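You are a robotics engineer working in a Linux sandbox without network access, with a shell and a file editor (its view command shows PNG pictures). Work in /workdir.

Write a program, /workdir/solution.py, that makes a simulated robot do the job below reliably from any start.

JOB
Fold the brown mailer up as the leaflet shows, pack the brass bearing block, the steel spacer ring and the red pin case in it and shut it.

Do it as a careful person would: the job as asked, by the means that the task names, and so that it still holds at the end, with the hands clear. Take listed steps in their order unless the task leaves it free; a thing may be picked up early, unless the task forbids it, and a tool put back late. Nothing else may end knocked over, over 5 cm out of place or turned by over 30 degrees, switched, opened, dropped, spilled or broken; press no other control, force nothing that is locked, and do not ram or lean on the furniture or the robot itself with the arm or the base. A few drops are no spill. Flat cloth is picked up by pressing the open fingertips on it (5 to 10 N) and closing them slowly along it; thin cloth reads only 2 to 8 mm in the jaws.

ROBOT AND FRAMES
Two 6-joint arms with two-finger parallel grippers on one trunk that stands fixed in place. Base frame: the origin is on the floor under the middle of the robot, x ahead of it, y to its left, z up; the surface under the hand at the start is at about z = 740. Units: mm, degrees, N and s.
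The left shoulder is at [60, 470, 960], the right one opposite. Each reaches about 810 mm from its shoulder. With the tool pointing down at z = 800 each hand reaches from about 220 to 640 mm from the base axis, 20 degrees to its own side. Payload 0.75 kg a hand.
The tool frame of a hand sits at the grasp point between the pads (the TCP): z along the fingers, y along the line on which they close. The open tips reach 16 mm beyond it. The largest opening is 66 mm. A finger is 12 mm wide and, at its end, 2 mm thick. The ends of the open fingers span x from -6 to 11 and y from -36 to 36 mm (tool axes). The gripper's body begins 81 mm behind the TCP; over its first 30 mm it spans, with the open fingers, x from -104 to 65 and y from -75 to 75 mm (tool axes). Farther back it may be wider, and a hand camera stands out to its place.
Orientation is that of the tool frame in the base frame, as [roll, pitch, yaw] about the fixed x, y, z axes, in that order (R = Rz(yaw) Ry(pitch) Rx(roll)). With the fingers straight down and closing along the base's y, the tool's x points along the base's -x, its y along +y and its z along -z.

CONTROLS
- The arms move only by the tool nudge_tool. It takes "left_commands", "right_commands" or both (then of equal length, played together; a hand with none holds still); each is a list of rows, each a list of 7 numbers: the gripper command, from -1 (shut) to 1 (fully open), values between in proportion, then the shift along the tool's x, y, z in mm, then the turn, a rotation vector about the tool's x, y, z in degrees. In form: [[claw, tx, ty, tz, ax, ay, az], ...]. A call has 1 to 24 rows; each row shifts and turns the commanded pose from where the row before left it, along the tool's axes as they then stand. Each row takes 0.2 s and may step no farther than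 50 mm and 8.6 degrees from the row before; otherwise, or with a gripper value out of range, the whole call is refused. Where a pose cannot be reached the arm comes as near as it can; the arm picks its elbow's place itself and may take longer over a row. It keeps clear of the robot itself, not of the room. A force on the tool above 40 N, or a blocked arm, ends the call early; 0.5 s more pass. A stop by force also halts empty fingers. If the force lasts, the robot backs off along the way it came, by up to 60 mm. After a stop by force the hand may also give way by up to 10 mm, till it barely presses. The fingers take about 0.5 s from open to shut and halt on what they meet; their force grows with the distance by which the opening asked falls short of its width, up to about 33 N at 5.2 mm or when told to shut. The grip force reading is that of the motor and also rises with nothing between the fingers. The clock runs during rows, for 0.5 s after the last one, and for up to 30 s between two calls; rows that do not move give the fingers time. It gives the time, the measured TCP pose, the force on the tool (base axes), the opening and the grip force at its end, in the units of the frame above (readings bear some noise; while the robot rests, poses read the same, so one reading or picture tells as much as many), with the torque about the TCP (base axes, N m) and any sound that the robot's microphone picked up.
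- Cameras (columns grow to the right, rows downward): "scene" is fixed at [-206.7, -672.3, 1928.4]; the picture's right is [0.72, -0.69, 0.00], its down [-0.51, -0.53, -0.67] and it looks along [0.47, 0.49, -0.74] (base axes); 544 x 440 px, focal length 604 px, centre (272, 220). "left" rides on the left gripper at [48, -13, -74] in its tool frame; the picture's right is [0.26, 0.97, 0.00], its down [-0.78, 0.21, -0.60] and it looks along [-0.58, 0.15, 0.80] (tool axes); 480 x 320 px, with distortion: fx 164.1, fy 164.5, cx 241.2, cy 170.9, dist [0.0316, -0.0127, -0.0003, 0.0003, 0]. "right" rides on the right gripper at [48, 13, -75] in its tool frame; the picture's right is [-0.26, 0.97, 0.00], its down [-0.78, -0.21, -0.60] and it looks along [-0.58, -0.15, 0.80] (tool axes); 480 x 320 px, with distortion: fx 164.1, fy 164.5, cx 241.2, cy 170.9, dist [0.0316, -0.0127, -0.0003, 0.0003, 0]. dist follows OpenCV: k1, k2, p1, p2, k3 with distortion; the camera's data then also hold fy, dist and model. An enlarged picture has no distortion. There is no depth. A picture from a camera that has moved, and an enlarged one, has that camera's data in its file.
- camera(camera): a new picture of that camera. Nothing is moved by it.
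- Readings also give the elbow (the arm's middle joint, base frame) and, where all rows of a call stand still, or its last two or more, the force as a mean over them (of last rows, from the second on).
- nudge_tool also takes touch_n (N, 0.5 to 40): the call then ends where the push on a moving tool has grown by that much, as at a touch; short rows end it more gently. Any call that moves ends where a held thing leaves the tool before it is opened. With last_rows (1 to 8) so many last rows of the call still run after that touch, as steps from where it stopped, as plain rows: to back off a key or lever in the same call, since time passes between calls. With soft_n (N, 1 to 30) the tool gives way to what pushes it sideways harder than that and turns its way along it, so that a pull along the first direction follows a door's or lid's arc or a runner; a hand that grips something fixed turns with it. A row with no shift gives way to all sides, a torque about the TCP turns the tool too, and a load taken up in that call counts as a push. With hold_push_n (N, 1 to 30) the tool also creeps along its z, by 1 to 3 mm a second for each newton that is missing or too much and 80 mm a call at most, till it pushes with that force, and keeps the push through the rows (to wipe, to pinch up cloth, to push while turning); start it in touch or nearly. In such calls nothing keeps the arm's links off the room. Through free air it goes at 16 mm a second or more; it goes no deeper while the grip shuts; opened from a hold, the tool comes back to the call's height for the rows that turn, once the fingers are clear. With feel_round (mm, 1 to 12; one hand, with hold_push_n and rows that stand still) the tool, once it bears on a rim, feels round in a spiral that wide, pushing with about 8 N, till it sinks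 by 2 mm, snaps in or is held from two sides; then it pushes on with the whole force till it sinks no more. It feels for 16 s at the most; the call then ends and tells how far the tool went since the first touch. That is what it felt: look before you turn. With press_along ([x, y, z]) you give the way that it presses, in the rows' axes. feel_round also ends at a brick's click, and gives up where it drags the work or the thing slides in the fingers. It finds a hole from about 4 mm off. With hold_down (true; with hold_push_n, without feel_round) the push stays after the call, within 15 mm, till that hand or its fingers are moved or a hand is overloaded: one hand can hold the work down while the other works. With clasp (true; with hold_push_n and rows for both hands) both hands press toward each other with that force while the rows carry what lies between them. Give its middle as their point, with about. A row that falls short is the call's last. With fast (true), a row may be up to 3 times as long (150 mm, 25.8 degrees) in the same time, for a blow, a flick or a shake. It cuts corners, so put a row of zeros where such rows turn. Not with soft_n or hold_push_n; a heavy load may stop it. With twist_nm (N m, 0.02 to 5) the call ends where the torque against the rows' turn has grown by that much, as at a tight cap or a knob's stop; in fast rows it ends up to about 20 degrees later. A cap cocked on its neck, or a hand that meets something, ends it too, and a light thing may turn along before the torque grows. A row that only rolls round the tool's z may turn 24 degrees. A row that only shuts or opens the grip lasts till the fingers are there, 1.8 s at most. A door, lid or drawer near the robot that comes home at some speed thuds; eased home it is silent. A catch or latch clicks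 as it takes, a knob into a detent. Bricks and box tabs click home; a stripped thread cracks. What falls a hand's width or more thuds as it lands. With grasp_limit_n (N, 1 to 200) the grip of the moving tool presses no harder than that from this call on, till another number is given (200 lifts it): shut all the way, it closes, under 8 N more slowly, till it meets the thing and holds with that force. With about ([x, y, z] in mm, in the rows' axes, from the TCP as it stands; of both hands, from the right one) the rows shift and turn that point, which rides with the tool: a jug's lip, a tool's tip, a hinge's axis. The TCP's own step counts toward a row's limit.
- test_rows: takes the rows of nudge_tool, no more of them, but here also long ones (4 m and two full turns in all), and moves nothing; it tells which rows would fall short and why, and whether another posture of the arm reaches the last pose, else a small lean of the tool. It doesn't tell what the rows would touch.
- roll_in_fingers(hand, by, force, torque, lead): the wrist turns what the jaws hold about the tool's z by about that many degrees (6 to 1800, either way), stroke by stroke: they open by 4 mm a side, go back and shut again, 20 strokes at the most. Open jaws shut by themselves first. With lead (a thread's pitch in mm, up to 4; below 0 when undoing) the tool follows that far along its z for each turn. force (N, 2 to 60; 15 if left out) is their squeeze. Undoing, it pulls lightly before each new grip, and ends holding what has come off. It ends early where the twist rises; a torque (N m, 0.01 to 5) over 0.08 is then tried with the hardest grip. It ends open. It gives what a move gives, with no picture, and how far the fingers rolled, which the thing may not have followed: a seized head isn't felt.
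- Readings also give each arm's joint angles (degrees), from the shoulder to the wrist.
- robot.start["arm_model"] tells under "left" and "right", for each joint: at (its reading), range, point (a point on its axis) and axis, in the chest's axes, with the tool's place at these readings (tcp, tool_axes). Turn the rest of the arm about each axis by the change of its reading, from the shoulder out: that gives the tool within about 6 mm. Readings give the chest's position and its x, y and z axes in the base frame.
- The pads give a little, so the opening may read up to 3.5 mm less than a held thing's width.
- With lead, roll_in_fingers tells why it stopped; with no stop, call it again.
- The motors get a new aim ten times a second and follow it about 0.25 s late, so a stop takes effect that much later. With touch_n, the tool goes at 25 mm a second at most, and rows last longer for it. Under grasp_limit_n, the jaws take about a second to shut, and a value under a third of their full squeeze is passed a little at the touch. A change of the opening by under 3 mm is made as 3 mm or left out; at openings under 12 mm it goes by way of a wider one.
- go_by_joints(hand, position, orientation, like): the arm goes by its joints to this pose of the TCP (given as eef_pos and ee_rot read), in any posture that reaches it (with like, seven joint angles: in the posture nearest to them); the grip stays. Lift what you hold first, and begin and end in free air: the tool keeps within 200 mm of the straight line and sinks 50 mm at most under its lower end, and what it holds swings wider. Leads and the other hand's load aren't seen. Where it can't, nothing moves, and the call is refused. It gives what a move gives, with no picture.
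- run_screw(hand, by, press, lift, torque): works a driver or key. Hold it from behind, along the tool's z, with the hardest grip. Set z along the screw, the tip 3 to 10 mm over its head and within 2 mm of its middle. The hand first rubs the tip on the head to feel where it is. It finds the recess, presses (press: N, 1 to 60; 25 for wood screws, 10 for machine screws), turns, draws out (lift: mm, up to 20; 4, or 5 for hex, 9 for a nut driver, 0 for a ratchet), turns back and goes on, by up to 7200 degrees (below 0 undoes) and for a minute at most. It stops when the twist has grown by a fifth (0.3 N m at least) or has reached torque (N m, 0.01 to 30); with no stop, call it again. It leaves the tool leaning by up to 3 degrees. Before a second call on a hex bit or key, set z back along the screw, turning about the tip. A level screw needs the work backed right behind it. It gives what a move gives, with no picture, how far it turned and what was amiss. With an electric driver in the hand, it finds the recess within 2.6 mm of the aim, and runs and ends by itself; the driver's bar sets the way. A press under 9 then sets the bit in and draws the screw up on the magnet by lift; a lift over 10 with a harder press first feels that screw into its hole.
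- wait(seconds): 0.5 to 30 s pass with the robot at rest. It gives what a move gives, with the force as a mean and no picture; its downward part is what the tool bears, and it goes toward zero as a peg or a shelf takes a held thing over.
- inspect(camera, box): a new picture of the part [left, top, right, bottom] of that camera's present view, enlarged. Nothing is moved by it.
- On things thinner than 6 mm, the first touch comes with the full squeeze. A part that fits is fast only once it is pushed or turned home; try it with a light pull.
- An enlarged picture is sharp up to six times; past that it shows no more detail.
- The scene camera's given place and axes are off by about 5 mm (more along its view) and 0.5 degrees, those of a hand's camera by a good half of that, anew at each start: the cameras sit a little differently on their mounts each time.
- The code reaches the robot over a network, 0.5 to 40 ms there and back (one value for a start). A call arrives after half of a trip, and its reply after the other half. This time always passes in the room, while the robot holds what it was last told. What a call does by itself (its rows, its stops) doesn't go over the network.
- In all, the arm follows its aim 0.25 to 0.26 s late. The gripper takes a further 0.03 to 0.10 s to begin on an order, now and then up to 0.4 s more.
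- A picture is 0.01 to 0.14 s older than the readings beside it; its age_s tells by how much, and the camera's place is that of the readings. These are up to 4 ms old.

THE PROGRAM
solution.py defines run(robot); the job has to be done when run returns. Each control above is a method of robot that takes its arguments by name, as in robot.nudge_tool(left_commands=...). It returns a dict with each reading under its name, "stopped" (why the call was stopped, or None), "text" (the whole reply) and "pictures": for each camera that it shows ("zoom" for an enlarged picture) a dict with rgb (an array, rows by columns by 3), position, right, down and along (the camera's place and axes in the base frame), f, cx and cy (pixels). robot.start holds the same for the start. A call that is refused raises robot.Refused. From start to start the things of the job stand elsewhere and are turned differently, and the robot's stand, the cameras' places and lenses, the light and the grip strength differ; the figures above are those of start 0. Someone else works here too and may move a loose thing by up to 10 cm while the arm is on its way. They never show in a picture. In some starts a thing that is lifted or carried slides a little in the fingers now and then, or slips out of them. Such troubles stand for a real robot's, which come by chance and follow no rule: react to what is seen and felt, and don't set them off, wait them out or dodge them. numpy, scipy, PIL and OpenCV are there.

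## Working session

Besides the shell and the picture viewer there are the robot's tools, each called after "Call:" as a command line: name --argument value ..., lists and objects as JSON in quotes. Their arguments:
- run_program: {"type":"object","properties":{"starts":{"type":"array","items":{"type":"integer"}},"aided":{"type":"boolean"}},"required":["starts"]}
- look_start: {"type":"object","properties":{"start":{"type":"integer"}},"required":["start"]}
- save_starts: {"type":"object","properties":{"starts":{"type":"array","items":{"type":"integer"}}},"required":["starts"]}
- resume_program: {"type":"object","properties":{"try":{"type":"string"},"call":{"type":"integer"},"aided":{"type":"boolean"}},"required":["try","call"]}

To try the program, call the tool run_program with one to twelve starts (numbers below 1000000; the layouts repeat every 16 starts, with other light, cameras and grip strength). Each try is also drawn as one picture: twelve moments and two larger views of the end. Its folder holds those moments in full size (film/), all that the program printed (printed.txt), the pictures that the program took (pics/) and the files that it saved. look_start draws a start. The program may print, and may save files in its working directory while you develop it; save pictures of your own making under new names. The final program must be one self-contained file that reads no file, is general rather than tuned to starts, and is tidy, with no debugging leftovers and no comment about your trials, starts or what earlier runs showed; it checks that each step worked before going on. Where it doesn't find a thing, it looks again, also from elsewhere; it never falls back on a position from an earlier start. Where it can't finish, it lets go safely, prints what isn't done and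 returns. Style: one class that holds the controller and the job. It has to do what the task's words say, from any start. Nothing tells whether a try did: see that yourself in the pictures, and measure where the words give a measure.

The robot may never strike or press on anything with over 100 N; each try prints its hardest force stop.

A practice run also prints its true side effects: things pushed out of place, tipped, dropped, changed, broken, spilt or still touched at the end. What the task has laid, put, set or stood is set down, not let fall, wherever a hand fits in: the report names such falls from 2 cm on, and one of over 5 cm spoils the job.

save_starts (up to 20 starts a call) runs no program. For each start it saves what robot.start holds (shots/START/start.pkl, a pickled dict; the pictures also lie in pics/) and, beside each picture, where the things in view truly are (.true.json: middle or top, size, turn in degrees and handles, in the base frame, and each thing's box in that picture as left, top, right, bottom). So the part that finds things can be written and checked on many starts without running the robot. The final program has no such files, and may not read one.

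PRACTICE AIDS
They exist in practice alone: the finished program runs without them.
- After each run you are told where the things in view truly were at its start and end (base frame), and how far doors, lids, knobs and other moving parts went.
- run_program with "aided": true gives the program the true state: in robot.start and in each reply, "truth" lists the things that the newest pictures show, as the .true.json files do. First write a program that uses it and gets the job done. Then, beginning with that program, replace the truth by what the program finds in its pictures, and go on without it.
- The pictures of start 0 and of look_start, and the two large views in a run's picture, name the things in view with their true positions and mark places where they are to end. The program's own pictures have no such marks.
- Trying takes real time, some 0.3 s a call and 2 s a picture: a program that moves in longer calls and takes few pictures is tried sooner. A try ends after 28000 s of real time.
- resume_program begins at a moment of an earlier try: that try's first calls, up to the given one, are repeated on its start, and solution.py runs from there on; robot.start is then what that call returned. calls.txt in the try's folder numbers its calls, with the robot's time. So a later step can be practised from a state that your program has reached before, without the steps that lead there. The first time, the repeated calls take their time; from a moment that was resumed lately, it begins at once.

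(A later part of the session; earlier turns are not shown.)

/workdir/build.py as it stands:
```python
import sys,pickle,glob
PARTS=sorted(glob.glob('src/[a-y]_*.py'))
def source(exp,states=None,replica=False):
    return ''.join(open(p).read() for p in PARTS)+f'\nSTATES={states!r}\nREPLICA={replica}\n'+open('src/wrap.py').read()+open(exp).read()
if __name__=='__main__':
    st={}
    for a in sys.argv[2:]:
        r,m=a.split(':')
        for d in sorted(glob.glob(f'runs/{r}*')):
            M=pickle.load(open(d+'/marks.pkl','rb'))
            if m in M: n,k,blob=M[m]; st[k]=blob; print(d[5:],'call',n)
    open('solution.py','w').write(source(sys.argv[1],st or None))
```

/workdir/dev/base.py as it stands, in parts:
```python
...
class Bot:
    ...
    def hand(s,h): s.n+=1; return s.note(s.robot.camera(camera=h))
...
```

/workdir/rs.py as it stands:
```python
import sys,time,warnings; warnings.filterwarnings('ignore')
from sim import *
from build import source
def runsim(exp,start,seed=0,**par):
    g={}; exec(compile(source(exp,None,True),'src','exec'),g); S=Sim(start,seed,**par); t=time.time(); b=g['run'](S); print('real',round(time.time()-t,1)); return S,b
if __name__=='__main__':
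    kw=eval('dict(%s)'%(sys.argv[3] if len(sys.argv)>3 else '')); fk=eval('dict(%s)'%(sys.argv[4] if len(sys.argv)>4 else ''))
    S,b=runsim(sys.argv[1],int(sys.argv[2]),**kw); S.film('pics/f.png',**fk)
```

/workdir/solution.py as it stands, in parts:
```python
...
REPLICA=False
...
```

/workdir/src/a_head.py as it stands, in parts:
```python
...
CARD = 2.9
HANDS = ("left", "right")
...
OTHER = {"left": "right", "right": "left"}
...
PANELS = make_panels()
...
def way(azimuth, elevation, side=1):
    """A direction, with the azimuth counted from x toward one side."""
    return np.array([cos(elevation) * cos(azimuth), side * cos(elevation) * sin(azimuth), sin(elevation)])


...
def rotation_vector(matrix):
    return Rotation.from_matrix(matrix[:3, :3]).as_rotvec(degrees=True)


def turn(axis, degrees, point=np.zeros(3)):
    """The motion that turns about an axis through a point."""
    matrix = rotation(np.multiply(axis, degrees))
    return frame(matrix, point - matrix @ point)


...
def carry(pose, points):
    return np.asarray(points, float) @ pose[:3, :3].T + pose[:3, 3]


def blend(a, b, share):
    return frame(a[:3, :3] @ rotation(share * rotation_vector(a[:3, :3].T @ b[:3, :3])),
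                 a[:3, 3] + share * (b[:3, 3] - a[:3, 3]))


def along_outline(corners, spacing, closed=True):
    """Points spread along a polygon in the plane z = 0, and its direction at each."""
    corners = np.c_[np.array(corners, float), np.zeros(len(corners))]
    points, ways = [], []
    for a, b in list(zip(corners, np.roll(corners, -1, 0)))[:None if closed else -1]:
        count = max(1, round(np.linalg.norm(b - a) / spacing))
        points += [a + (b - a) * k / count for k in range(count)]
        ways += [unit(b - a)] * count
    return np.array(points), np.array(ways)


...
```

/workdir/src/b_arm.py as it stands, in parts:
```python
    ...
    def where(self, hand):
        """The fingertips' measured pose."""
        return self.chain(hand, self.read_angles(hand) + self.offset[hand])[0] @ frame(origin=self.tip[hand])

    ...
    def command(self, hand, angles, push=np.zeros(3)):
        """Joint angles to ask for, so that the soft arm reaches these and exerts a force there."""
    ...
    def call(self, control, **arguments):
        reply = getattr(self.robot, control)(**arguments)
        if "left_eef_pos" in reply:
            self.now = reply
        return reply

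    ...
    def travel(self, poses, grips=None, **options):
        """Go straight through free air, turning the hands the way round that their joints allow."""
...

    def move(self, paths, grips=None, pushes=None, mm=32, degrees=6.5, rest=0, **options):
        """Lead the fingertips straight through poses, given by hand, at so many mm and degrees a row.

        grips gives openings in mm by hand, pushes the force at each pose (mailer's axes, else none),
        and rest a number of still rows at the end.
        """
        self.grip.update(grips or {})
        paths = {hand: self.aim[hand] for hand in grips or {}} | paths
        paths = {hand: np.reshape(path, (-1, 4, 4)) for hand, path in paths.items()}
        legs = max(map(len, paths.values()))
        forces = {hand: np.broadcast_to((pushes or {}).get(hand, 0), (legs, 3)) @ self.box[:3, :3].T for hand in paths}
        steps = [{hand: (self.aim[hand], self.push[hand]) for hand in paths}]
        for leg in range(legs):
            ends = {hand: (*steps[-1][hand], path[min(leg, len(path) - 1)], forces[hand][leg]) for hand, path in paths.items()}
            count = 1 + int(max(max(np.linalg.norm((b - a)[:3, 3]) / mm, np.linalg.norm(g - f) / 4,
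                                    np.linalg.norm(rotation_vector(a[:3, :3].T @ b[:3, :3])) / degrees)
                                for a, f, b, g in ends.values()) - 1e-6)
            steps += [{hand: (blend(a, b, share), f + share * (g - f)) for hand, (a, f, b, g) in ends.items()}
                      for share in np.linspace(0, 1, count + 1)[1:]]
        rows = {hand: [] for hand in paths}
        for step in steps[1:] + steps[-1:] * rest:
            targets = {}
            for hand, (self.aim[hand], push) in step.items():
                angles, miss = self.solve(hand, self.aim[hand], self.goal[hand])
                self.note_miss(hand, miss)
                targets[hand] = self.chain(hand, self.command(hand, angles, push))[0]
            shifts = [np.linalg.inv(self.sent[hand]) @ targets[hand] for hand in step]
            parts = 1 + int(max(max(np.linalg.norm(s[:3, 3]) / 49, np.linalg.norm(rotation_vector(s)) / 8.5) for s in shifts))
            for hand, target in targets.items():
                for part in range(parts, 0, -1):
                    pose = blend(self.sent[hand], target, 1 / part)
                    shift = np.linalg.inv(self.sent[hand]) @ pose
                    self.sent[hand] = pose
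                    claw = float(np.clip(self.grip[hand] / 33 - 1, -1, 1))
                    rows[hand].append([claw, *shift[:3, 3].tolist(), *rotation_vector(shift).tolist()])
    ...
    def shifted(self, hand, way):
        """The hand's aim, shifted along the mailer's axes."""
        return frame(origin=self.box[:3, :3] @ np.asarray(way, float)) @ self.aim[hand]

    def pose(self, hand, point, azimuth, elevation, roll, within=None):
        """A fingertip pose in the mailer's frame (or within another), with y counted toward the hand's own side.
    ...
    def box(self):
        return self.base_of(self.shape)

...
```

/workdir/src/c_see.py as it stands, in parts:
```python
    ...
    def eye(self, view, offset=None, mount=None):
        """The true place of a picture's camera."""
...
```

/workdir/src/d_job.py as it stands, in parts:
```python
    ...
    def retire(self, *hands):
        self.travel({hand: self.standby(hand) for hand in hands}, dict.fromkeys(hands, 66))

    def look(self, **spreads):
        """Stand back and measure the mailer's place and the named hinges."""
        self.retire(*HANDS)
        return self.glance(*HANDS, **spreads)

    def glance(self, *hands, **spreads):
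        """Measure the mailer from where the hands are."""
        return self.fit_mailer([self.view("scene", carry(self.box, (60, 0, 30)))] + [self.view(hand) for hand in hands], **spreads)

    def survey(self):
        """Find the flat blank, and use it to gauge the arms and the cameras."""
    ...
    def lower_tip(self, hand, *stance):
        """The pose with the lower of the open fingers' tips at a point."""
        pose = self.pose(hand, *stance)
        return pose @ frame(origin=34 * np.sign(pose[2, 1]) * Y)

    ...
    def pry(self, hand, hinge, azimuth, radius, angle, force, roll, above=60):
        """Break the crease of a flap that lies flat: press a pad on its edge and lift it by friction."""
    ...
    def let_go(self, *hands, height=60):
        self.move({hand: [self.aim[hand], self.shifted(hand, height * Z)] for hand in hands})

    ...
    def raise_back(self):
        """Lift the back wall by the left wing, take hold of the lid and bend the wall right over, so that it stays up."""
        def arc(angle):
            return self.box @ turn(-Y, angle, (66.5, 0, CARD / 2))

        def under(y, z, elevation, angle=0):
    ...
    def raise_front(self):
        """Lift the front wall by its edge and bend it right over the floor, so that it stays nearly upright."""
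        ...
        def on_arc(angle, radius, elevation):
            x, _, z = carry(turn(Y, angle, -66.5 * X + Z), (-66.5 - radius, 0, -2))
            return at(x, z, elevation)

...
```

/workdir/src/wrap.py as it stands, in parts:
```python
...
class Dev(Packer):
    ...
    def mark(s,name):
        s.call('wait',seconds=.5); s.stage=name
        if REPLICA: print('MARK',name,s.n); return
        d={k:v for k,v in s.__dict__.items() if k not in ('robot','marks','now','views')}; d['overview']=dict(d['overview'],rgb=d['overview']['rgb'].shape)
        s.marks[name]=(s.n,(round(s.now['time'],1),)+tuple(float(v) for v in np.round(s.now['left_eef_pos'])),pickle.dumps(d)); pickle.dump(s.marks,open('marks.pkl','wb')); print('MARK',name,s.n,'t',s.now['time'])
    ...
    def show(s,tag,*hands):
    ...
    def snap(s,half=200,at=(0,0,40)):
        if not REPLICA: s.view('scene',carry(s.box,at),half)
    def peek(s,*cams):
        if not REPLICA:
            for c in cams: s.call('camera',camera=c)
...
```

```bash
cd /workdir && python3 - <<'E'
s=open('src/a_head.py').read()
s=s.replace('''def along_outline(''','''def folded(panel, *angles):
    """The motion that a panel of the flat blank undergoes when the hinges up to it are bent by these angles."""
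    if not angles:
        return np.eye(4)
    parent, point, axis, _ = PANELS[panel]
    return folded(parent, *angles[:-1]) @ turn(axis, angles[-1], point + CARD / 2 * Z)


def along_outline(''')
open('src/a_head.py','w').write(s)
s=open('src/b_arm.py').read()
a=s.index('    def move('); b=s.index('        rows = {hand: [] for hand in paths}')
s=s[:a]+'''    def move(self, paths, grips=None, pushes=None, mm=32, degrees=6.5, rest=0, **options):
        """Lead the fingertips straight through poses, given by hand, at so many mm and degrees a row.

        grips gives the opening in mm (one, or one for each pose), pushes the force at each pose
        (mailer's axes, else none), and rest a number of still rows at the end.
        """
        grips = grips or {}
        self.grip.update({hand: grip for hand, grip in grips.items() if np.isscalar(grip)})
        paths = {hand: np.reshape(path, (-1, 4, 4)) for hand, path in ({hand: self.aim[hand] for hand in grips} | paths).items()}
        legs = max(map(len, paths.values()))
        loads = {hand: np.c_[np.broadcast_to((pushes or {}).get(hand, 0), (legs, 3)) @ self.box[:3, :3].T,
                             np.broadcast_to(grips.get(hand, self.grip[hand]), legs)] for hand in paths}
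        steps = [{hand: (self.aim[hand], np.r_[self.push[hand], self.grip[hand]]) for hand in paths}]
        for leg in range(legs):
            ends = {hand: (*steps[-1][hand], path[min(leg, len(path) - 1)], loads[hand][leg]) for hand, path in paths.items()}
            count = 1 + int(max(max(np.linalg.norm((b - a)[:3, 3]) / mm, np.linalg.norm((g - f)[:3]) / 4,
                                    np.linalg.norm(rotation_vector(a[:3, :3].T @ b[:3, :3])) / degrees)
                                for a, f, b, g in ends.values()) - 1e-6)
            steps += [{hand: (blend(a, b, share), f + share * (g - f)) for hand, (a, f, b, g) in ends.items()}
                      for share in np.linspace(0, 1, count + 1)[1:]]
'''+s[b:]
s=s.replace('''            for hand, (self.aim[hand], push) in step.items():
''','''            for hand, (self.aim[hand], (*push, self.grip[hand])) in step.items():
''').replace('self.command(hand, angles, push))[0]\n            shifts','self.command(hand, angles, np.array(push)))[0]\n            shifts')
open('src/b_arm.py','w').write(s)
s=open('src/d_job.py').read()
s=s.replace('''            return self.box @ turn(-Y, angle, (66.5, 0, CARD / 2))
''','''            return self.box @ folded("back", angle)
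''').replace('''carry(turn(Y, angle, -66.5 * X + Z), (-66.5 - radius, 0, -2))''','''carry(folded("front", angle), (-66.5 - radius, 0, -2))''')
s+='''    def clamp_front(self, hand):
        """Pinch the front wall from above and bear down on it, to steady the mailer for the other hand."""
        def at(radius):
            return self.pose(hand, (-66.5 - radius, 52, CARD / 2), 152, 0, 90, self.box @ folded("front", self.shape["front"] + 4))

        self.travel({hand: at(150)}, {hand: 40})
        self.move({hand: at(54)}, mm=20)
        self.move({}, {hand: 0}, rest=4, grasp_limit_n=20)
        self.move({hand: self.where(hand)}, pushes={hand: -9 * Z})
        self.show('clamp', hand)

    def unclamp(self, hand):
        self.move({hand: self.aim[hand]})
        self.move({}, {hand: 30}, rest=2)
        self.move({hand: self.shifted(hand, (-12, 0, 90))})

    def fold_ear(self, hand, end):
        """Bend an ear right round into the box and keep it there, so that it stays nearly square."""
        e = {"front": -1, "back": 1}[end]

        def on_arc(angle, radius=44, rise=0):
            point = carry(folded(f"left {end} ear", self.shape[end] + 3, angle), (84.5 * e, 104.8 + radius, -5)) + rise * Z
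            share = np.clip(angle / 143, 0, 1)
            return self.pose(hand, point, 90 - e * (18 - 30 * share), 44, 35 * share - 132)

        self.travel({hand: on_arc(-10, 120, 60)}, {hand: 0})
        self.move({hand: [on_arc(-15, 85), on_arc(-22, 48)]})
        self.move({hand: [on_arc(angle) for angle in (10, 40, 70, 100, 125, 150)]}, mm=12)
        self.show(end + ' ear', hand)
        self.call("wait", seconds=5)
        self.move({hand: [on_arc(120), on_arc(85), on_arc(55, 60), on_arc(25, 110, 50)]})
        self.shape[f"{hand} {end} ear"] = 78

    def raise_side(self, hand):
        """Lift a side flap by its end and stand it up against the ears."""
        def on_arc(angle, radius, elevation):
            return self.lower_tip(hand, carry(folded("left outer", angle), (-12, 108.3 + radius, -1)), 90, elevation, -90)

        self.pry(hand, np.array([-5, 108.3, 0]), 90, 151, 36, 5, 90)
        self.let_go(hand, height=30)
        self.travel({hand: self.lower_tip(hand, (-12, 285, 70), 90, 45, -90)})
        self.glance(hand, **{hand + " outer": 8, hand + " top": 4})
        self.move({hand: [self.lower_tip(hand, (-12, y, z), 90, 38, -90) for y, z in ((285, 20), (272, 6), (255, 4.5), (226, 4.5))]}, mm=10)
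        self.show('scoop', hand)
        self.move({hand: [on_arc(angle, 118, 38) for angle in (20, 40, 60, 80, 100)]}, mm=16)
        self.show('up', hand)
        self.snap(200)
        self.call("wait", seconds=3)
        self.move({hand: [on_arc(75, 118, 38), on_arc(50, 120, 38), on_arc(30, 130, 38), on_arc(25, 195, 38)]})
        self.shape[hand + " outer"] = 48

    def roll_side(self, hand):
        """Roll the inner wall over the ears with one finger, while the other backs the outer wall, and squeeze it home."""
        def on_inner(outer, fold, radius, elevation, off=2):
            point = carry(folded("left inner", outer, min(fold, 90), max(fold - 90, 0)), (-22, 188.1 + radius, -off))
            return self.pose(hand, point + 34 * way(90, elevation - 90), 90, elevation, -90)

        outer, fold = self.shape[hand + " outer"], self.shape[hand + " top"] + self.shape[hand + " inner"]
        self.move({hand: [on_inner(outer, fold, 110, 50, 25), on_inner(outer, fold, 50, 50, 22)]}, {hand: 66})
        self.move({hand: [on_inner((outer + 92) / 2, fold, 48, 52), on_inner(92, fold + 10, 48, 60), on_inner(92, 50, 52, 75), on_inner(92, 85, 56, 88)]}, mm=14)
        self.show('flat', hand)
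        squeeze = ((66, 68), (64, 54), (52, 38), (34, 26), (20, 23))
        self.move({hand: [self.pose(hand, (-22, 110.5 - opening / 2, z), 90, 90, -90) for opening, z in squeeze]},
                  {hand: [opening for opening, _ in squeeze]}, mm=5)
        self.show('rolled', hand)
        self.snap(150)
        self.move({hand: self.pose(hand, (-22, 105, 23), 90, 90, -90)}, {hand: 0}, rest=5, grasp_limit_n=20)
        self.show('shut', hand)
        self.move({}, {hand: 30}, rest=2)
        self.move({hand: self.shifted(hand, 90 * Z)})
        self.shape.update({f"{hand} {name}": 90 for name in ("outer", "top", "inner", "front ear", "back ear")}, front=89, back=89)

'''
open('src/d_job.py','w').write(s)
E
cat > dev/x3.py <<'E'
def experiment(b):
    if REPLICA: b.survey()
    b.peek('scene')
    if b.stage<'B' or b.stage=='start': b.raise_back(); b.show('done',*HANDS); b.look(back=8,lid=5); b.mark('B')
    if b.stage<'D': b.raise_front(); b.look(front=8,back=4); b.mark('D')
    if b.stage<'E':
      for h in ('right','left'):
        b.clamp_front(OTHER[h]); b.glance(h,front=4)
        for e in ('front','back'): b.fold_ear(h,e); b.show('done')
        if h=='right': b.unclamp('left'); b.retire('left')
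        b.retire(h); b.glance(h,front=5,back=5,**{h+' front ear':10,h+' back ear':10})
      b.mark('E')
    for h,m in (('left','F'),('right','H')):
      if b.stage<m:
        if h=='right': b.clamp_front('left'); b.glance(h)
        b.raise_side(h); b.glance(h,**{h+' outer':10,h+' top':8}); b.mark(m)
      m=chr(ord(m)+1)
      if b.stage<m:
        b.roll_side(h); b.unclamp(OTHER[h]); b.look(**{h+' outer':10}); b.show('done'); b.mark(m)
E
python3 rs.py dev/x3.py 0 "at=(285,0,0),brk=.6" "az=200,el=25,half=230,calls=(38,200),n=16" 2>&1 | cut -c1-220 | sed -n '/MARK B/,$p'
```

```text
MARK B 34
 42 edge      l[-106  16  7] e[-1.1 0.7 0.2] f[-15  6 -3] q[63 48 73 -13 54 -21] box(1,-0,-0) B75 lw13
        r_fing1>floor:8.1 r_fing-1>floor:7.9 l_fing-1>table:25.6 l_fing-1>F:11.2
 43 pried     l[-90 16 50] e[0.9 0.9 1.4] f[-12  5 -1] q[61 45 70 -12 59 -24] box(3,-0,-1) F35 B75 lw13
        l_fing-1>F:12.2 r_fing1>floor:7.0 r_fing-1>floor:7.1
 52 scoop     l[-99 29 26] e[-1.6 -0.9 -1.4] f[-7 14 6] q[72 44 90 -60 48 24] r[27 -93  3] e[0. -0.  0.1] f[-1 -1 15] q[27 48 90 71 42 -28] box(0,0,0) F15 B51 lw13
        l_fing-1>F:9.5 r_fing1>floor:12.5 r_fing-1>floor:10.5 l_rail>margin:29.1 r_bracket>rw:0.4
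 53 148       l[6 29 50] e[-2.1 -1.  2.2] f[-17 20  8] q[57 49 66 -30 52 -19] r[27 -93  3] e[0.5 0.3 0.1] f[-2 -1 14] q[27 48 90 72 42 -28] box(2,1,-1) F143 B51 lfe-21 lw13 rfe-21
        l_fing-1>F:7.0 r_bracket>rw:0.1 r_fing1>floor:6.3
MARK D 58
 62 clamp     l[-69 53 54] e[-0.1 0.1 -0.3] f[-1 0 14] q[45 34 96 34 33 105] box(1,0,-0) F86 B52 lfe-9 lw13 rfe-9
        l_fing-1>F:14.4 r_fing1>floor:5.7 r_bracket>rw:0.0 l_fing1>F:9.0
 66 front ear r[-36 -70 24] e[2.8 0.1 4.2] f[-11 -9  5] q[33 43 96 71 44 141] box(-1,1,-0) F86 B53 lfe-9 lw13 rfe142
        l_fing1>F:11.7 l_fing-1>F:11.0 r_fing1>rfe:1.8 r_fing-1>rfe:1.1
 68 done      box(-2,1,-1) F86 B53 lfe-9 lw13 rfe80
        l_fing1>F:11.8 l_fing-1>F:11.5 r_fing1>rfe:0.7
 71 back ear  r[62 -74 39] e[8. -3.8 7.4] f[-11 -11  7] q[30 44 89 75 31 156] box(-2,2,-1) F87 B46 lfe-9 lw13 rfe80 rbe143
        l_fing1>F:10.2 l_fing-1>F:11.6 r_fing-1>rbe:2.3 r_fing1>rbe:3.0
 73 done      box(-3,2,-1) F87 B46 lfe-9 lw13 rfe80 rbe82
        l_fing1>F:10.1 l_fing-1>F:11.6 r_fing1>rbe:1.5 r_fing-1>rbe:0.7
 83 clamp     r[-69 -51 60] e[-0.1 -0.2 -0.2] f[3 6 10] q[46 31 100 34 27 110] box(3,-1,0) F85 B26 lfe-9 lw13 rfe80 rbe81
        l_fing1>F:12.7 l_fing-1>F:10.5 r_fing-1>F:11.9 r_fing1>F:11.8
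 87 front ear l[-37 72 19] e[2.4 2.4 -1.6] f[-13  9  5] q[33 47 88 64 49 145] box(-1,-0,0) F85 B26 lfe140 lw13 rfe80 rbe81
        r_fing1>F:10.5 r_fing-1>F:10.0 l_fing-1>lfe:1.5 l_fing1>lfe:1.0
 89 done      box(-2,-1,1) F85 B26 lfe79 lw13 rfe80 rbe81
        l_fing-1>lfe:0.6 r_fing1>F:10.7 r_fing-1>F:9.9
STOPPED force 43 in row 5
Traceback (most recent call last):
  File "src", line 872, in run
  File "src", line 884, in experiment
  File "src", line 756, in fold_ear
  File "src", line 289, in move
Trouble: a move was stopped: force 43 in row 5

time 205.5299999993345
real 21.1
```

```bash
cd /workdir && ls && wc -l src/*.py dev/*.py *.py
```

```text
an1.py
an2.pkl
an2.py
an3.py
an4.py
an5.py
an6.py
an7.py
an8.py
build.py
clr.py
cmd92.py
dev
geo.py
ik.py
kin.py
last.sh
pics
rect.py
rs.py
runs
sheet.py
shots
sim.py
solution.py
src
start0
t.py
t1.py
t_cal.py
   157 src/a_head.py
   172 src/b_arm.py
   229 src/c_see.py
   243 src/d_job.py
    71 src/wrap.py
   121 dev/base.py
    19 dev/e1.py
    12 dev/e2.py
     7 dev/x1.py
     2 dev/x2.py
    19 dev/x3.py
    11 dev/x4.py
     3 dev/x5.py
    22 an1.py
    64 an2.py
    33 an3.py
    22 an4.py
    36 an5.py
    19 an6.py
    10 an7.py
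    12 an8.py
    12 build.py
    44 clr.py
     4 cmd92.py
    22 geo.py
    18 ik.py
    27 kin.py
    29 rect.py
     8 rs.py
     9 sheet.py
   204 sim.py
   813 solution.py
    17 t.py
    10 t1.py
    22 t_cal.py
  2523 total
```

```bash
cd /workdir && cat src/a_head.py src/b_arm.py
```

```text
"""Fold a roll-end mailer, pack three parts in it and shut it, with two soft arms."""
import cv2
import numpy as np
from scipy.ndimage import map_coordinates
from scipy.optimize import least_squares
from scipy.spatial.transform import Rotation

TABLE = 740.0
CARD = 2.9
HANDS = ("left", "right")
SIDE = {"left": 1, "right": -1}
OTHER = {"left": "right", "right": "left"}
X, Y, Z = np.eye(3)

# Arm. Poses are those of the middle of the shut fingertips, which lies at TIP in the tool frame.
TIP = np.array([2.5, 0.0, 16.0])
JOINTS = [0, 1, 3, 4, 5, 6]
STIFFNESS = np.array([60, 200, 220, 30, 50, 10])  # N m per radian
SAG = np.array([0, 0.16, 0.21, 0.58, 0.41, 0.3]) / 100  # degrees per mm of the hand's lever
ELBOW_SAG = 0.19 / 100
FRICTION = np.array([0.29, 0.37, 0.25, 0.25, 0.2, 0.38])  # degrees
LOAD_FRICTION = np.array([0, 0.37, 0.51, 0.17, 0, 0])  # share of the sag
# Outline (x, |y|) of the open fingertips for the finger far from and near to the hand's camera.
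FINGER_ENDS = ([(-9.0, 37.7), (-2.7, 33.3), (7.6, 33.3), (5.7, 41.5)],
               [(-9.0, 35.5), (-2.5, 33.2), (7.8, 33.7), (5.0, 41.5)])


def make_panels():
    """The blank in the mailer's frame (x to the lid, y to the left): parent, hinge point, axis, outline."""
    def strip(x0, x1, y0, y1):
        return [(x0, y0), (x1, y0), (x1, y1), (x0, y1)]

    ear = [(69.5, 105), (69.5, 164), (73, 167.3), (122, 167.3), (135, 142), (137, 105)]
    wing = [(142, 97.3), (144, 112), (152, 127), (168, 144), (196, 161), (240, 161), (262, 97.3)]
    tuck = [(268.8, 92.5), (318, 92.5), (331, 87), (336, 74)]
    panels = {"floor": (None, None, None, strip(-66.5, 66.5, -108.3, 108.3)),
              "front": ("floor", -66.5 * X, Y, strip(-139.8, -66.5, -105.5, 105.5)),
              "back": ("floor", 66.5 * X, -Y, strip(66.5, 139.8, -105.5, 105.5)),
              "lid": ("back", 139.8 * X, -Y, strip(139.8, 268.8, -97.5, 97.5)),
              "tuck": ("lid", 268.8 * X, -Y, tuck + [(x, -y) for x, y in tuck[::-1]])}
    for hand, s in SIDE.items():
        for name, parent, hinge, outline in (
                ("front ear", "front", 104.8, [(-x, y) for x, y in ear]),
                ("back ear", "back", 104.8, ear),
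                ("wing", "lid", 97.3, wing),
                ("outer", "floor", 108.3, strip(-68, 68, 108.3, 181.3)),
                ("top", hand + " outer", 181.3, strip(-64, 64, 181.3, 188.1)),
                ("inner", hand + " top", 188.1, [(-64, 188.1), (64, 188.1), (61, 260), (-61, 260)])):
            panels[f"{hand} {name}"] = (parent, s * hinge * Y, s * X, [(x, s * y) for x, y in outline])
    return panels


PANELS = make_panels()
HINGES = list(PANELS)[1:]


def sin(degrees):
    return np.sin(np.radians(degrees))


def cos(degrees):
    return np.cos(np.radians(degrees))


def unit(v):
    return np.asarray(v, float) / np.linalg.norm(v, axis=-1, keepdims=True)


def way(azimuth, elevation, side=1):
    """A direction, with the azimuth counted from x toward one side."""
    return np.array([cos(elevation) * cos(azimuth), side * cos(elevation) * sin(azimuth), sin(elevation)])


def frame(rotation=np.eye(3), origin=(0, 0, 0)):
    pose = np.eye(4)
    pose[:3, :3], pose[:3, 3] = rotation, origin
    return pose


def rotation(vector):
    """Matrix of a rotation vector in degrees."""
    return cv2.Rodrigues(np.radians(np.asarray(vector, float)))[0]


def rotation_vector(matrix):
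    return Rotation.from_matrix(matrix[:3, :3]).as_rotvec(degrees=True)


def turn(axis, degrees, point=np.zeros(3)):
    """The motion that turns about an axis through a point."""
    matrix = rotation(np.multiply(axis, degrees))
    return frame(matrix, point - matrix @ point)


def nudge(six):
    return frame(rotation(six[3:]), six[:3])


def carry(pose, points):
    return np.asarray(points, float) @ pose[:3, :3].T + pose[:3, 3]


def blend(a, b, share):
    return frame(a[:3, :3] @ rotation(share * rotation_vector(a[:3, :3].T @ b[:3, :3])),
                 a[:3, 3] + share * (b[:3, 3] - a[:3, 3]))


def folded(panel, *angles):
    """The motion that a panel of the flat blank undergoes when the hinges up to it are bent by these angles."""
    if not angles:
        return np.eye(4)
    parent, point, axis, _ = PANELS[panel]
    return folded(parent, *angles[:-1]) @ turn(axis, angles[-1], point + CARD / 2 * Z)


def along_outline(corners, spacing, closed=True):
    """Points spread along a polygon in the plane z = 0, and its direction at each."""
    corners = np.c_[np.array(corners, float), np.zeros(len(corners))]
    points, ways = [], []
    for a, b in list(zip(corners, np.roll(corners, -1, 0)))[:None if closed else -1]:
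        count = max(1, round(np.linalg.norm(b - a) / spacing))
        points += [a + (b - a) * k / count for k in range(count)]
        ways += [unit(b - a)] * count
    return np.array(points), np.array(ways)


class Trouble(Exception):
    """A step did not work."""


class Packer:
    def __init__(self, robot):
        self.robot = robot
        self.now = robot.start
        chest = frame(np.array(self.now["chest axes"]).T, self.now["chest position"])
        self.arm = {}
        for hand in HANDS:
            model = self.now["arm_model"][hand]
            tool = frame(Rotation.from_matrix(np.array(model["tool_axes"]).T).as_matrix(), model["tcp"])
            self.arm[hand] = {"zero": np.array(model["at"])[JOINTS], "range": np.array(model["range"])[JOINTS],
                              "points": carry(chest, np.array(model["point"])[JOINTS]), "tool": chest @ tool,
                              "axes": unit(np.array(model["axis"])[JOINTS]) @ chest[:3, :3].T}
        self.offset = {hand: np.zeros(6) for hand in HANDS}  # true less read joint angles
        self.tip = {hand: TIP.copy() for hand in HANDS}
        self.mount = {camera: np.zeros(6) for camera in HANDS + ("scene",)}  # errors of the cameras' places
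        self.overview = robot.start["pictures"]["scene"]
        self.cast = {}  # the table's hue in each camera
        self.grip = {hand: self.now[hand + "_grip_width"] for hand in HANDS}
        self.goal, self.aim, self.sent, self.play, self.trim, self.push, self.strain = ({} for _ in range(7))
        for hand in HANDS:
            self.accept(hand)
        self.shape = dict.fromkeys(["x", "y", "yaw"] + HINGES, 0.0)
        rims = [along_outline(panel[3], 6) for panel in PANELS.values()]
        self.rim = np.vstack([points for points, _ in rims])
        self.rim_way = np.vstack([ways for _, ways in rims])
        self.rim_panel = np.concatenate([np.full(len(points), k) for k, (points, _) in enumerate(rims)])

    # ------------------------------------------------------------------ arms

    def chain(self, hand, angles):
        """The tool's frame and the joints' axes and points at these joint angles."""
        arm, pose, axes, points = self.arm[hand], np.eye(4), [], []
        for axis, point, angle in zip(arm["axes"], arm["points"], angles - arm["zero"]):
            axes.append(pose[:3, :3] @ axis)
            points.append(carry(pose, point))
            pose = pose @ turn(axis, angle, point)
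        return pose @ arm["tool"], np.array(axes), np.array(points)

    def solve(self, hand, pose, angles):
        """True joint angles near the given ones that put the fingertips at a pose, and the miss in mm."""
        for _ in range(40):
            tool, axes, points = self.chain(hand, angles)
            tip = carry(tool, self.tip[hand])
            miss = np.r_[pose[:3, 3] - tip, 3 * rotation_vector(pose[:3, :3] @ tool[:3, :3].T)]
            if np.linalg.norm(miss) < 0.05:
                break
            slopes = np.r_[np.radians(np.cross(axes, tip - points)).T, 3 * axes.T]
            step = np.linalg.solve(slopes.T @ slopes + 0.01 * np.eye(6), slopes.T @ miss)
            angles = np.clip(angles + step * min(1, 15 / np.abs(step).max()), *self.arm[hand]["range"].T)
        return angles, np.linalg.norm(miss)

    def read_angles(self, hand):
        return np.array(self.now[hand + "_joint angles"])[JOINTS]

    def where(self, hand):
        """The fingertips' measured pose."""
        return self.chain(hand, self.read_angles(hand) + self.offset[hand])[0] @ frame(origin=self.tip[hand])

    def accept(self, hand):
        """Take the pose where the hand has come to rest as its command."""
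        self.goal[hand] = self.read_angles(hand) + self.offset[hand]
        self.aim[hand] = self.where(hand)
        self.sent[hand] = self.chain(hand, self.read_angles(hand))[0]
        self.play[hand], self.trim[hand], self.strain[hand] = np.zeros((3, 6))
        self.push[hand] = np.zeros(3)

    def command(self, hand, angles, push=np.zeros(3)):
        """Joint angles to ask for, so that the soft arm reaches these and exerts a force there."""
        tool, axes, points = self.chain(hand, angles)
        strain = np.degrees(np.cross(axes, carry(tool, self.tip[hand]) - points) @ push / 1000 / STIFFNESS)
        step = angles + strain - self.goal[hand] - self.strain[hand]
        self.goal[hand], self.strain[hand], self.push[hand] = angles, strain, push
        self.play[hand] = np.clip(self.play[hand] + step / 0.25, -1, 1)
        self.trim[hand] *= np.exp(-np.abs(step) / 12)
        sag = SAG * (axes * np.cross(Z, carry(tool, -110 * Z) - points)).sum(1)
        sag[1] += ELBOW_SAG * axes[1] @ np.cross(Z, points[2] - points[1])
        drag = (FRICTION + LOAD_FRICTION * np.abs(sag)) * self.play[hand]
        return angles + strain - self.offset[hand] - sag + drag + self.trim[hand]

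    def call(self, control, **arguments):
        reply = getattr(self.robot, control)(**arguments)
        if "left_eef_pos" in reply:
            self.now = reply
        return reply

    def posture(self, hand, pose):
        """The joint angles with the least twisted wrist that give a pose."""
        heading = np.degrees(np.arctan2(abs(pose[1, 3] - self.arm[hand]["points"][0, 1]), pose[0, 3]))
        found = [self.solve(hand, pose, np.array([heading, 20, 100, twist, 55, roll]))
                 for twist in (0, 70) for roll in (-110, 0, 110)]
        found = [angles for angles, miss in found if miss < 1]
        if not found:
            raise Trouble(f"the {hand} arm does not reach {pose[:3, 3].round()}")
        return min(found, key=lambda q: abs(q[3]) + 0.3 * abs(q[5]) + 500 * (q[4] < 0))

    def travel(self, poses, grips=None, **options):
        """Go straight through free air, turning the hands the way round that their joints allow."""
        paths = {}
        for hand, pose in poses.items():
            start, end = self.goal[hand], self.posture(hand, pose)
            paths[hand] = [frame(self.chain(hand, start + share * (end - start))[0][:3, :3], blend(self.aim[hand], pose, share)[:3, 3])
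                           for share in (1 / 3, 2 / 3)] + [pose]
        self.move(paths, grips, mm=42, degrees=7.8, **options)

    def swing(self, hand, pose):
        """Go through free air by the joints."""
        angles = self.posture(hand, pose)
        asked = self.command(hand, angles)
        self.aim[hand], self.sent[hand] = pose, self.chain(hand, asked)[0]
        reply = self.call("go_by_joints", hand=hand, position=self.sent[hand][:3, 3].tolist(),
                          orientation=Rotation.from_matrix(self.sent[hand][:3, :3]).as_euler("xyz", True).tolist(),
                          like=np.insert(asked, 2, 0).tolist())
        if reply["stopped"]:
            self.accept(hand)
            raise Trouble(f"the {hand} arm was stopped: {reply['stopped']}")

    def move(self, paths, grips=None, pushes=None, mm=32, degrees=6.5, rest=0, **options):
        """Lead the fingertips straight through poses, given by hand, at so many mm and degrees a row.

        grips gives the opening in mm (one, or one for each pose), pushes the force at each pose
        (mailer's axes, else none), and rest a number of still rows at the end.
        """
        grips = grips or {}
        self.grip.update({hand: grip for hand, grip in grips.items() if np.isscalar(grip)})
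        paths = {hand: np.reshape(path, (-1, 4, 4)) for hand, path in ({hand: self.aim[hand] for hand in grips} | paths).items()}
        legs = max(map(len, paths.values()))
        loads = {hand: np.c_[np.broadcast_to((pushes or {}).get(hand, 0), (legs, 3)) @ self.box[:3, :3].T,
                             np.broadcast_to(grips.get(hand, self.grip[hand]), legs)] for hand in paths}
        steps = [{hand: (self.aim[hand], np.r_[self.push[hand], self.grip[hand]]) for hand in paths}]
        for leg in range(legs):
            ends = {hand: (*steps[-1][hand], path[min(leg, len(path) - 1)], loads[hand][leg]) for hand, path in paths.items()}
            count = 1 + int(max(max(np.linalg.norm((b - a)[:3, 3]) / mm, np.linalg.norm((g - f)[:3]) / 4,
                                    np.linalg.norm(rotation_vector(a[:3, :3].T @ b[:3, :3])) / degrees)
                                for a, f, b, g in ends.values()) - 1e-6)
            steps += [{hand: (blend(a, b, share), f + share * (g - f)) for hand, (a, f, b, g) in ends.items()}
                      for share in np.linspace(0, 1, count + 1)[1:]]
        rows = {hand: [] for hand in paths}
        for step in steps[1:] + steps[-1:] * rest:
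            targets = {}
            for hand, (self.aim[hand], (*push, self.grip[hand])) in step.items():
                angles, miss = self.solve(hand, self.aim[hand], self.goal[hand])
                self.note_miss(hand, miss)
                targets[hand] = self.chain(hand, self.command(hand, angles, np.array(push)))[0]
            shifts = [np.linalg.inv(self.sent[hand]) @ targets[hand] for hand in step]
            parts = 1 + int(max(max(np.linalg.norm(s[:3, 3]) / 49, np.linalg.norm(rotation_vector(s)) / 8.5) for s in shifts))
            for hand, target in targets.items():
                for part in range(parts, 0, -1):
                    pose = blend(self.sent[hand], target, 1 / part)
                    shift = np.linalg.inv(self.sent[hand]) @ pose
                    self.sent[hand] = pose
                    claw = float(np.clip(self.grip[hand] / 33 - 1, -1, 1))
                    rows[hand].append([claw, *shift[:3, 3].tolist(), *rotation_vector(shift).tolist()])
        for first in range(0, len(rows[hand]), 24):
            reply = self.call("nudge_tool", **{h + "_commands": rows[h][first:first + 24] for h in rows}, **options)
            stop = reply["stopped"] or next((reply[key] for key in reply if "out of reach" in key), None)
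            if stop:
                for hand in rows:
                    self.accept(hand)
                raise Trouble(f"a move was stopped: {stop}")

    def note_miss(self, hand, miss):
        pass

    def settle(self, *hands, within=1.0):
        """In free air, work off what the hands still lag behind their aims."""
        for _ in range(3):
            late = [h for h in hands if np.linalg.norm((self.where(h) - self.aim[h])[:3, 3]) > within]
            if not late:
                return
            for hand in late:
                lag = self.goal[hand] - self.offset[hand] - self.read_angles(hand)
                lag[np.abs(lag) < 0.07] = 0
                self.trim[hand] += np.where(lag * self.play[hand] > 0, np.clip(lag, -1.5, 1.5), 0.4 * lag)
                self.play[hand] = np.where(lag != 0, np.sign(lag), self.play[hand])
            self.move({hand: self.aim[hand] for hand in late})

    def shifted(self, hand, way):
        """The hand's aim, shifted along the mailer's axes."""
        return frame(origin=self.box[:3, :3] @ np.asarray(way, float)) @ self.aim[hand]

    def pose(self, hand, point, azimuth, elevation, roll, within=None):
        """A fingertip pose in the mailer's frame (or within another), with y counted toward the hand's own side.

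        Azimuth and elevation point from the fingertips to the wrist. At roll 0 the hand's camera is
        underneath, at 90 it is on the side toward which the azimuth grows.
        """
        s = SIDE[hand]
        z = -way(azimuth, elevation, s)
        x = cos(roll) * way(azimuth, elevation - 90, s) + sin(roll) * way(azimuth + 90, 0, s)
        return (self.box if within is None else within) @ frame(np.c_[x, np.cross(z, x), z], np.multiply(point, (1, s, 1)))

    @property
    def box(self):
        return self.base_of(self.shape)

    @staticmethod
    def base_of(shape):
        return frame(rotation(shape["yaw"] * Z), (shape["x"], shape["y"], TABLE))
```

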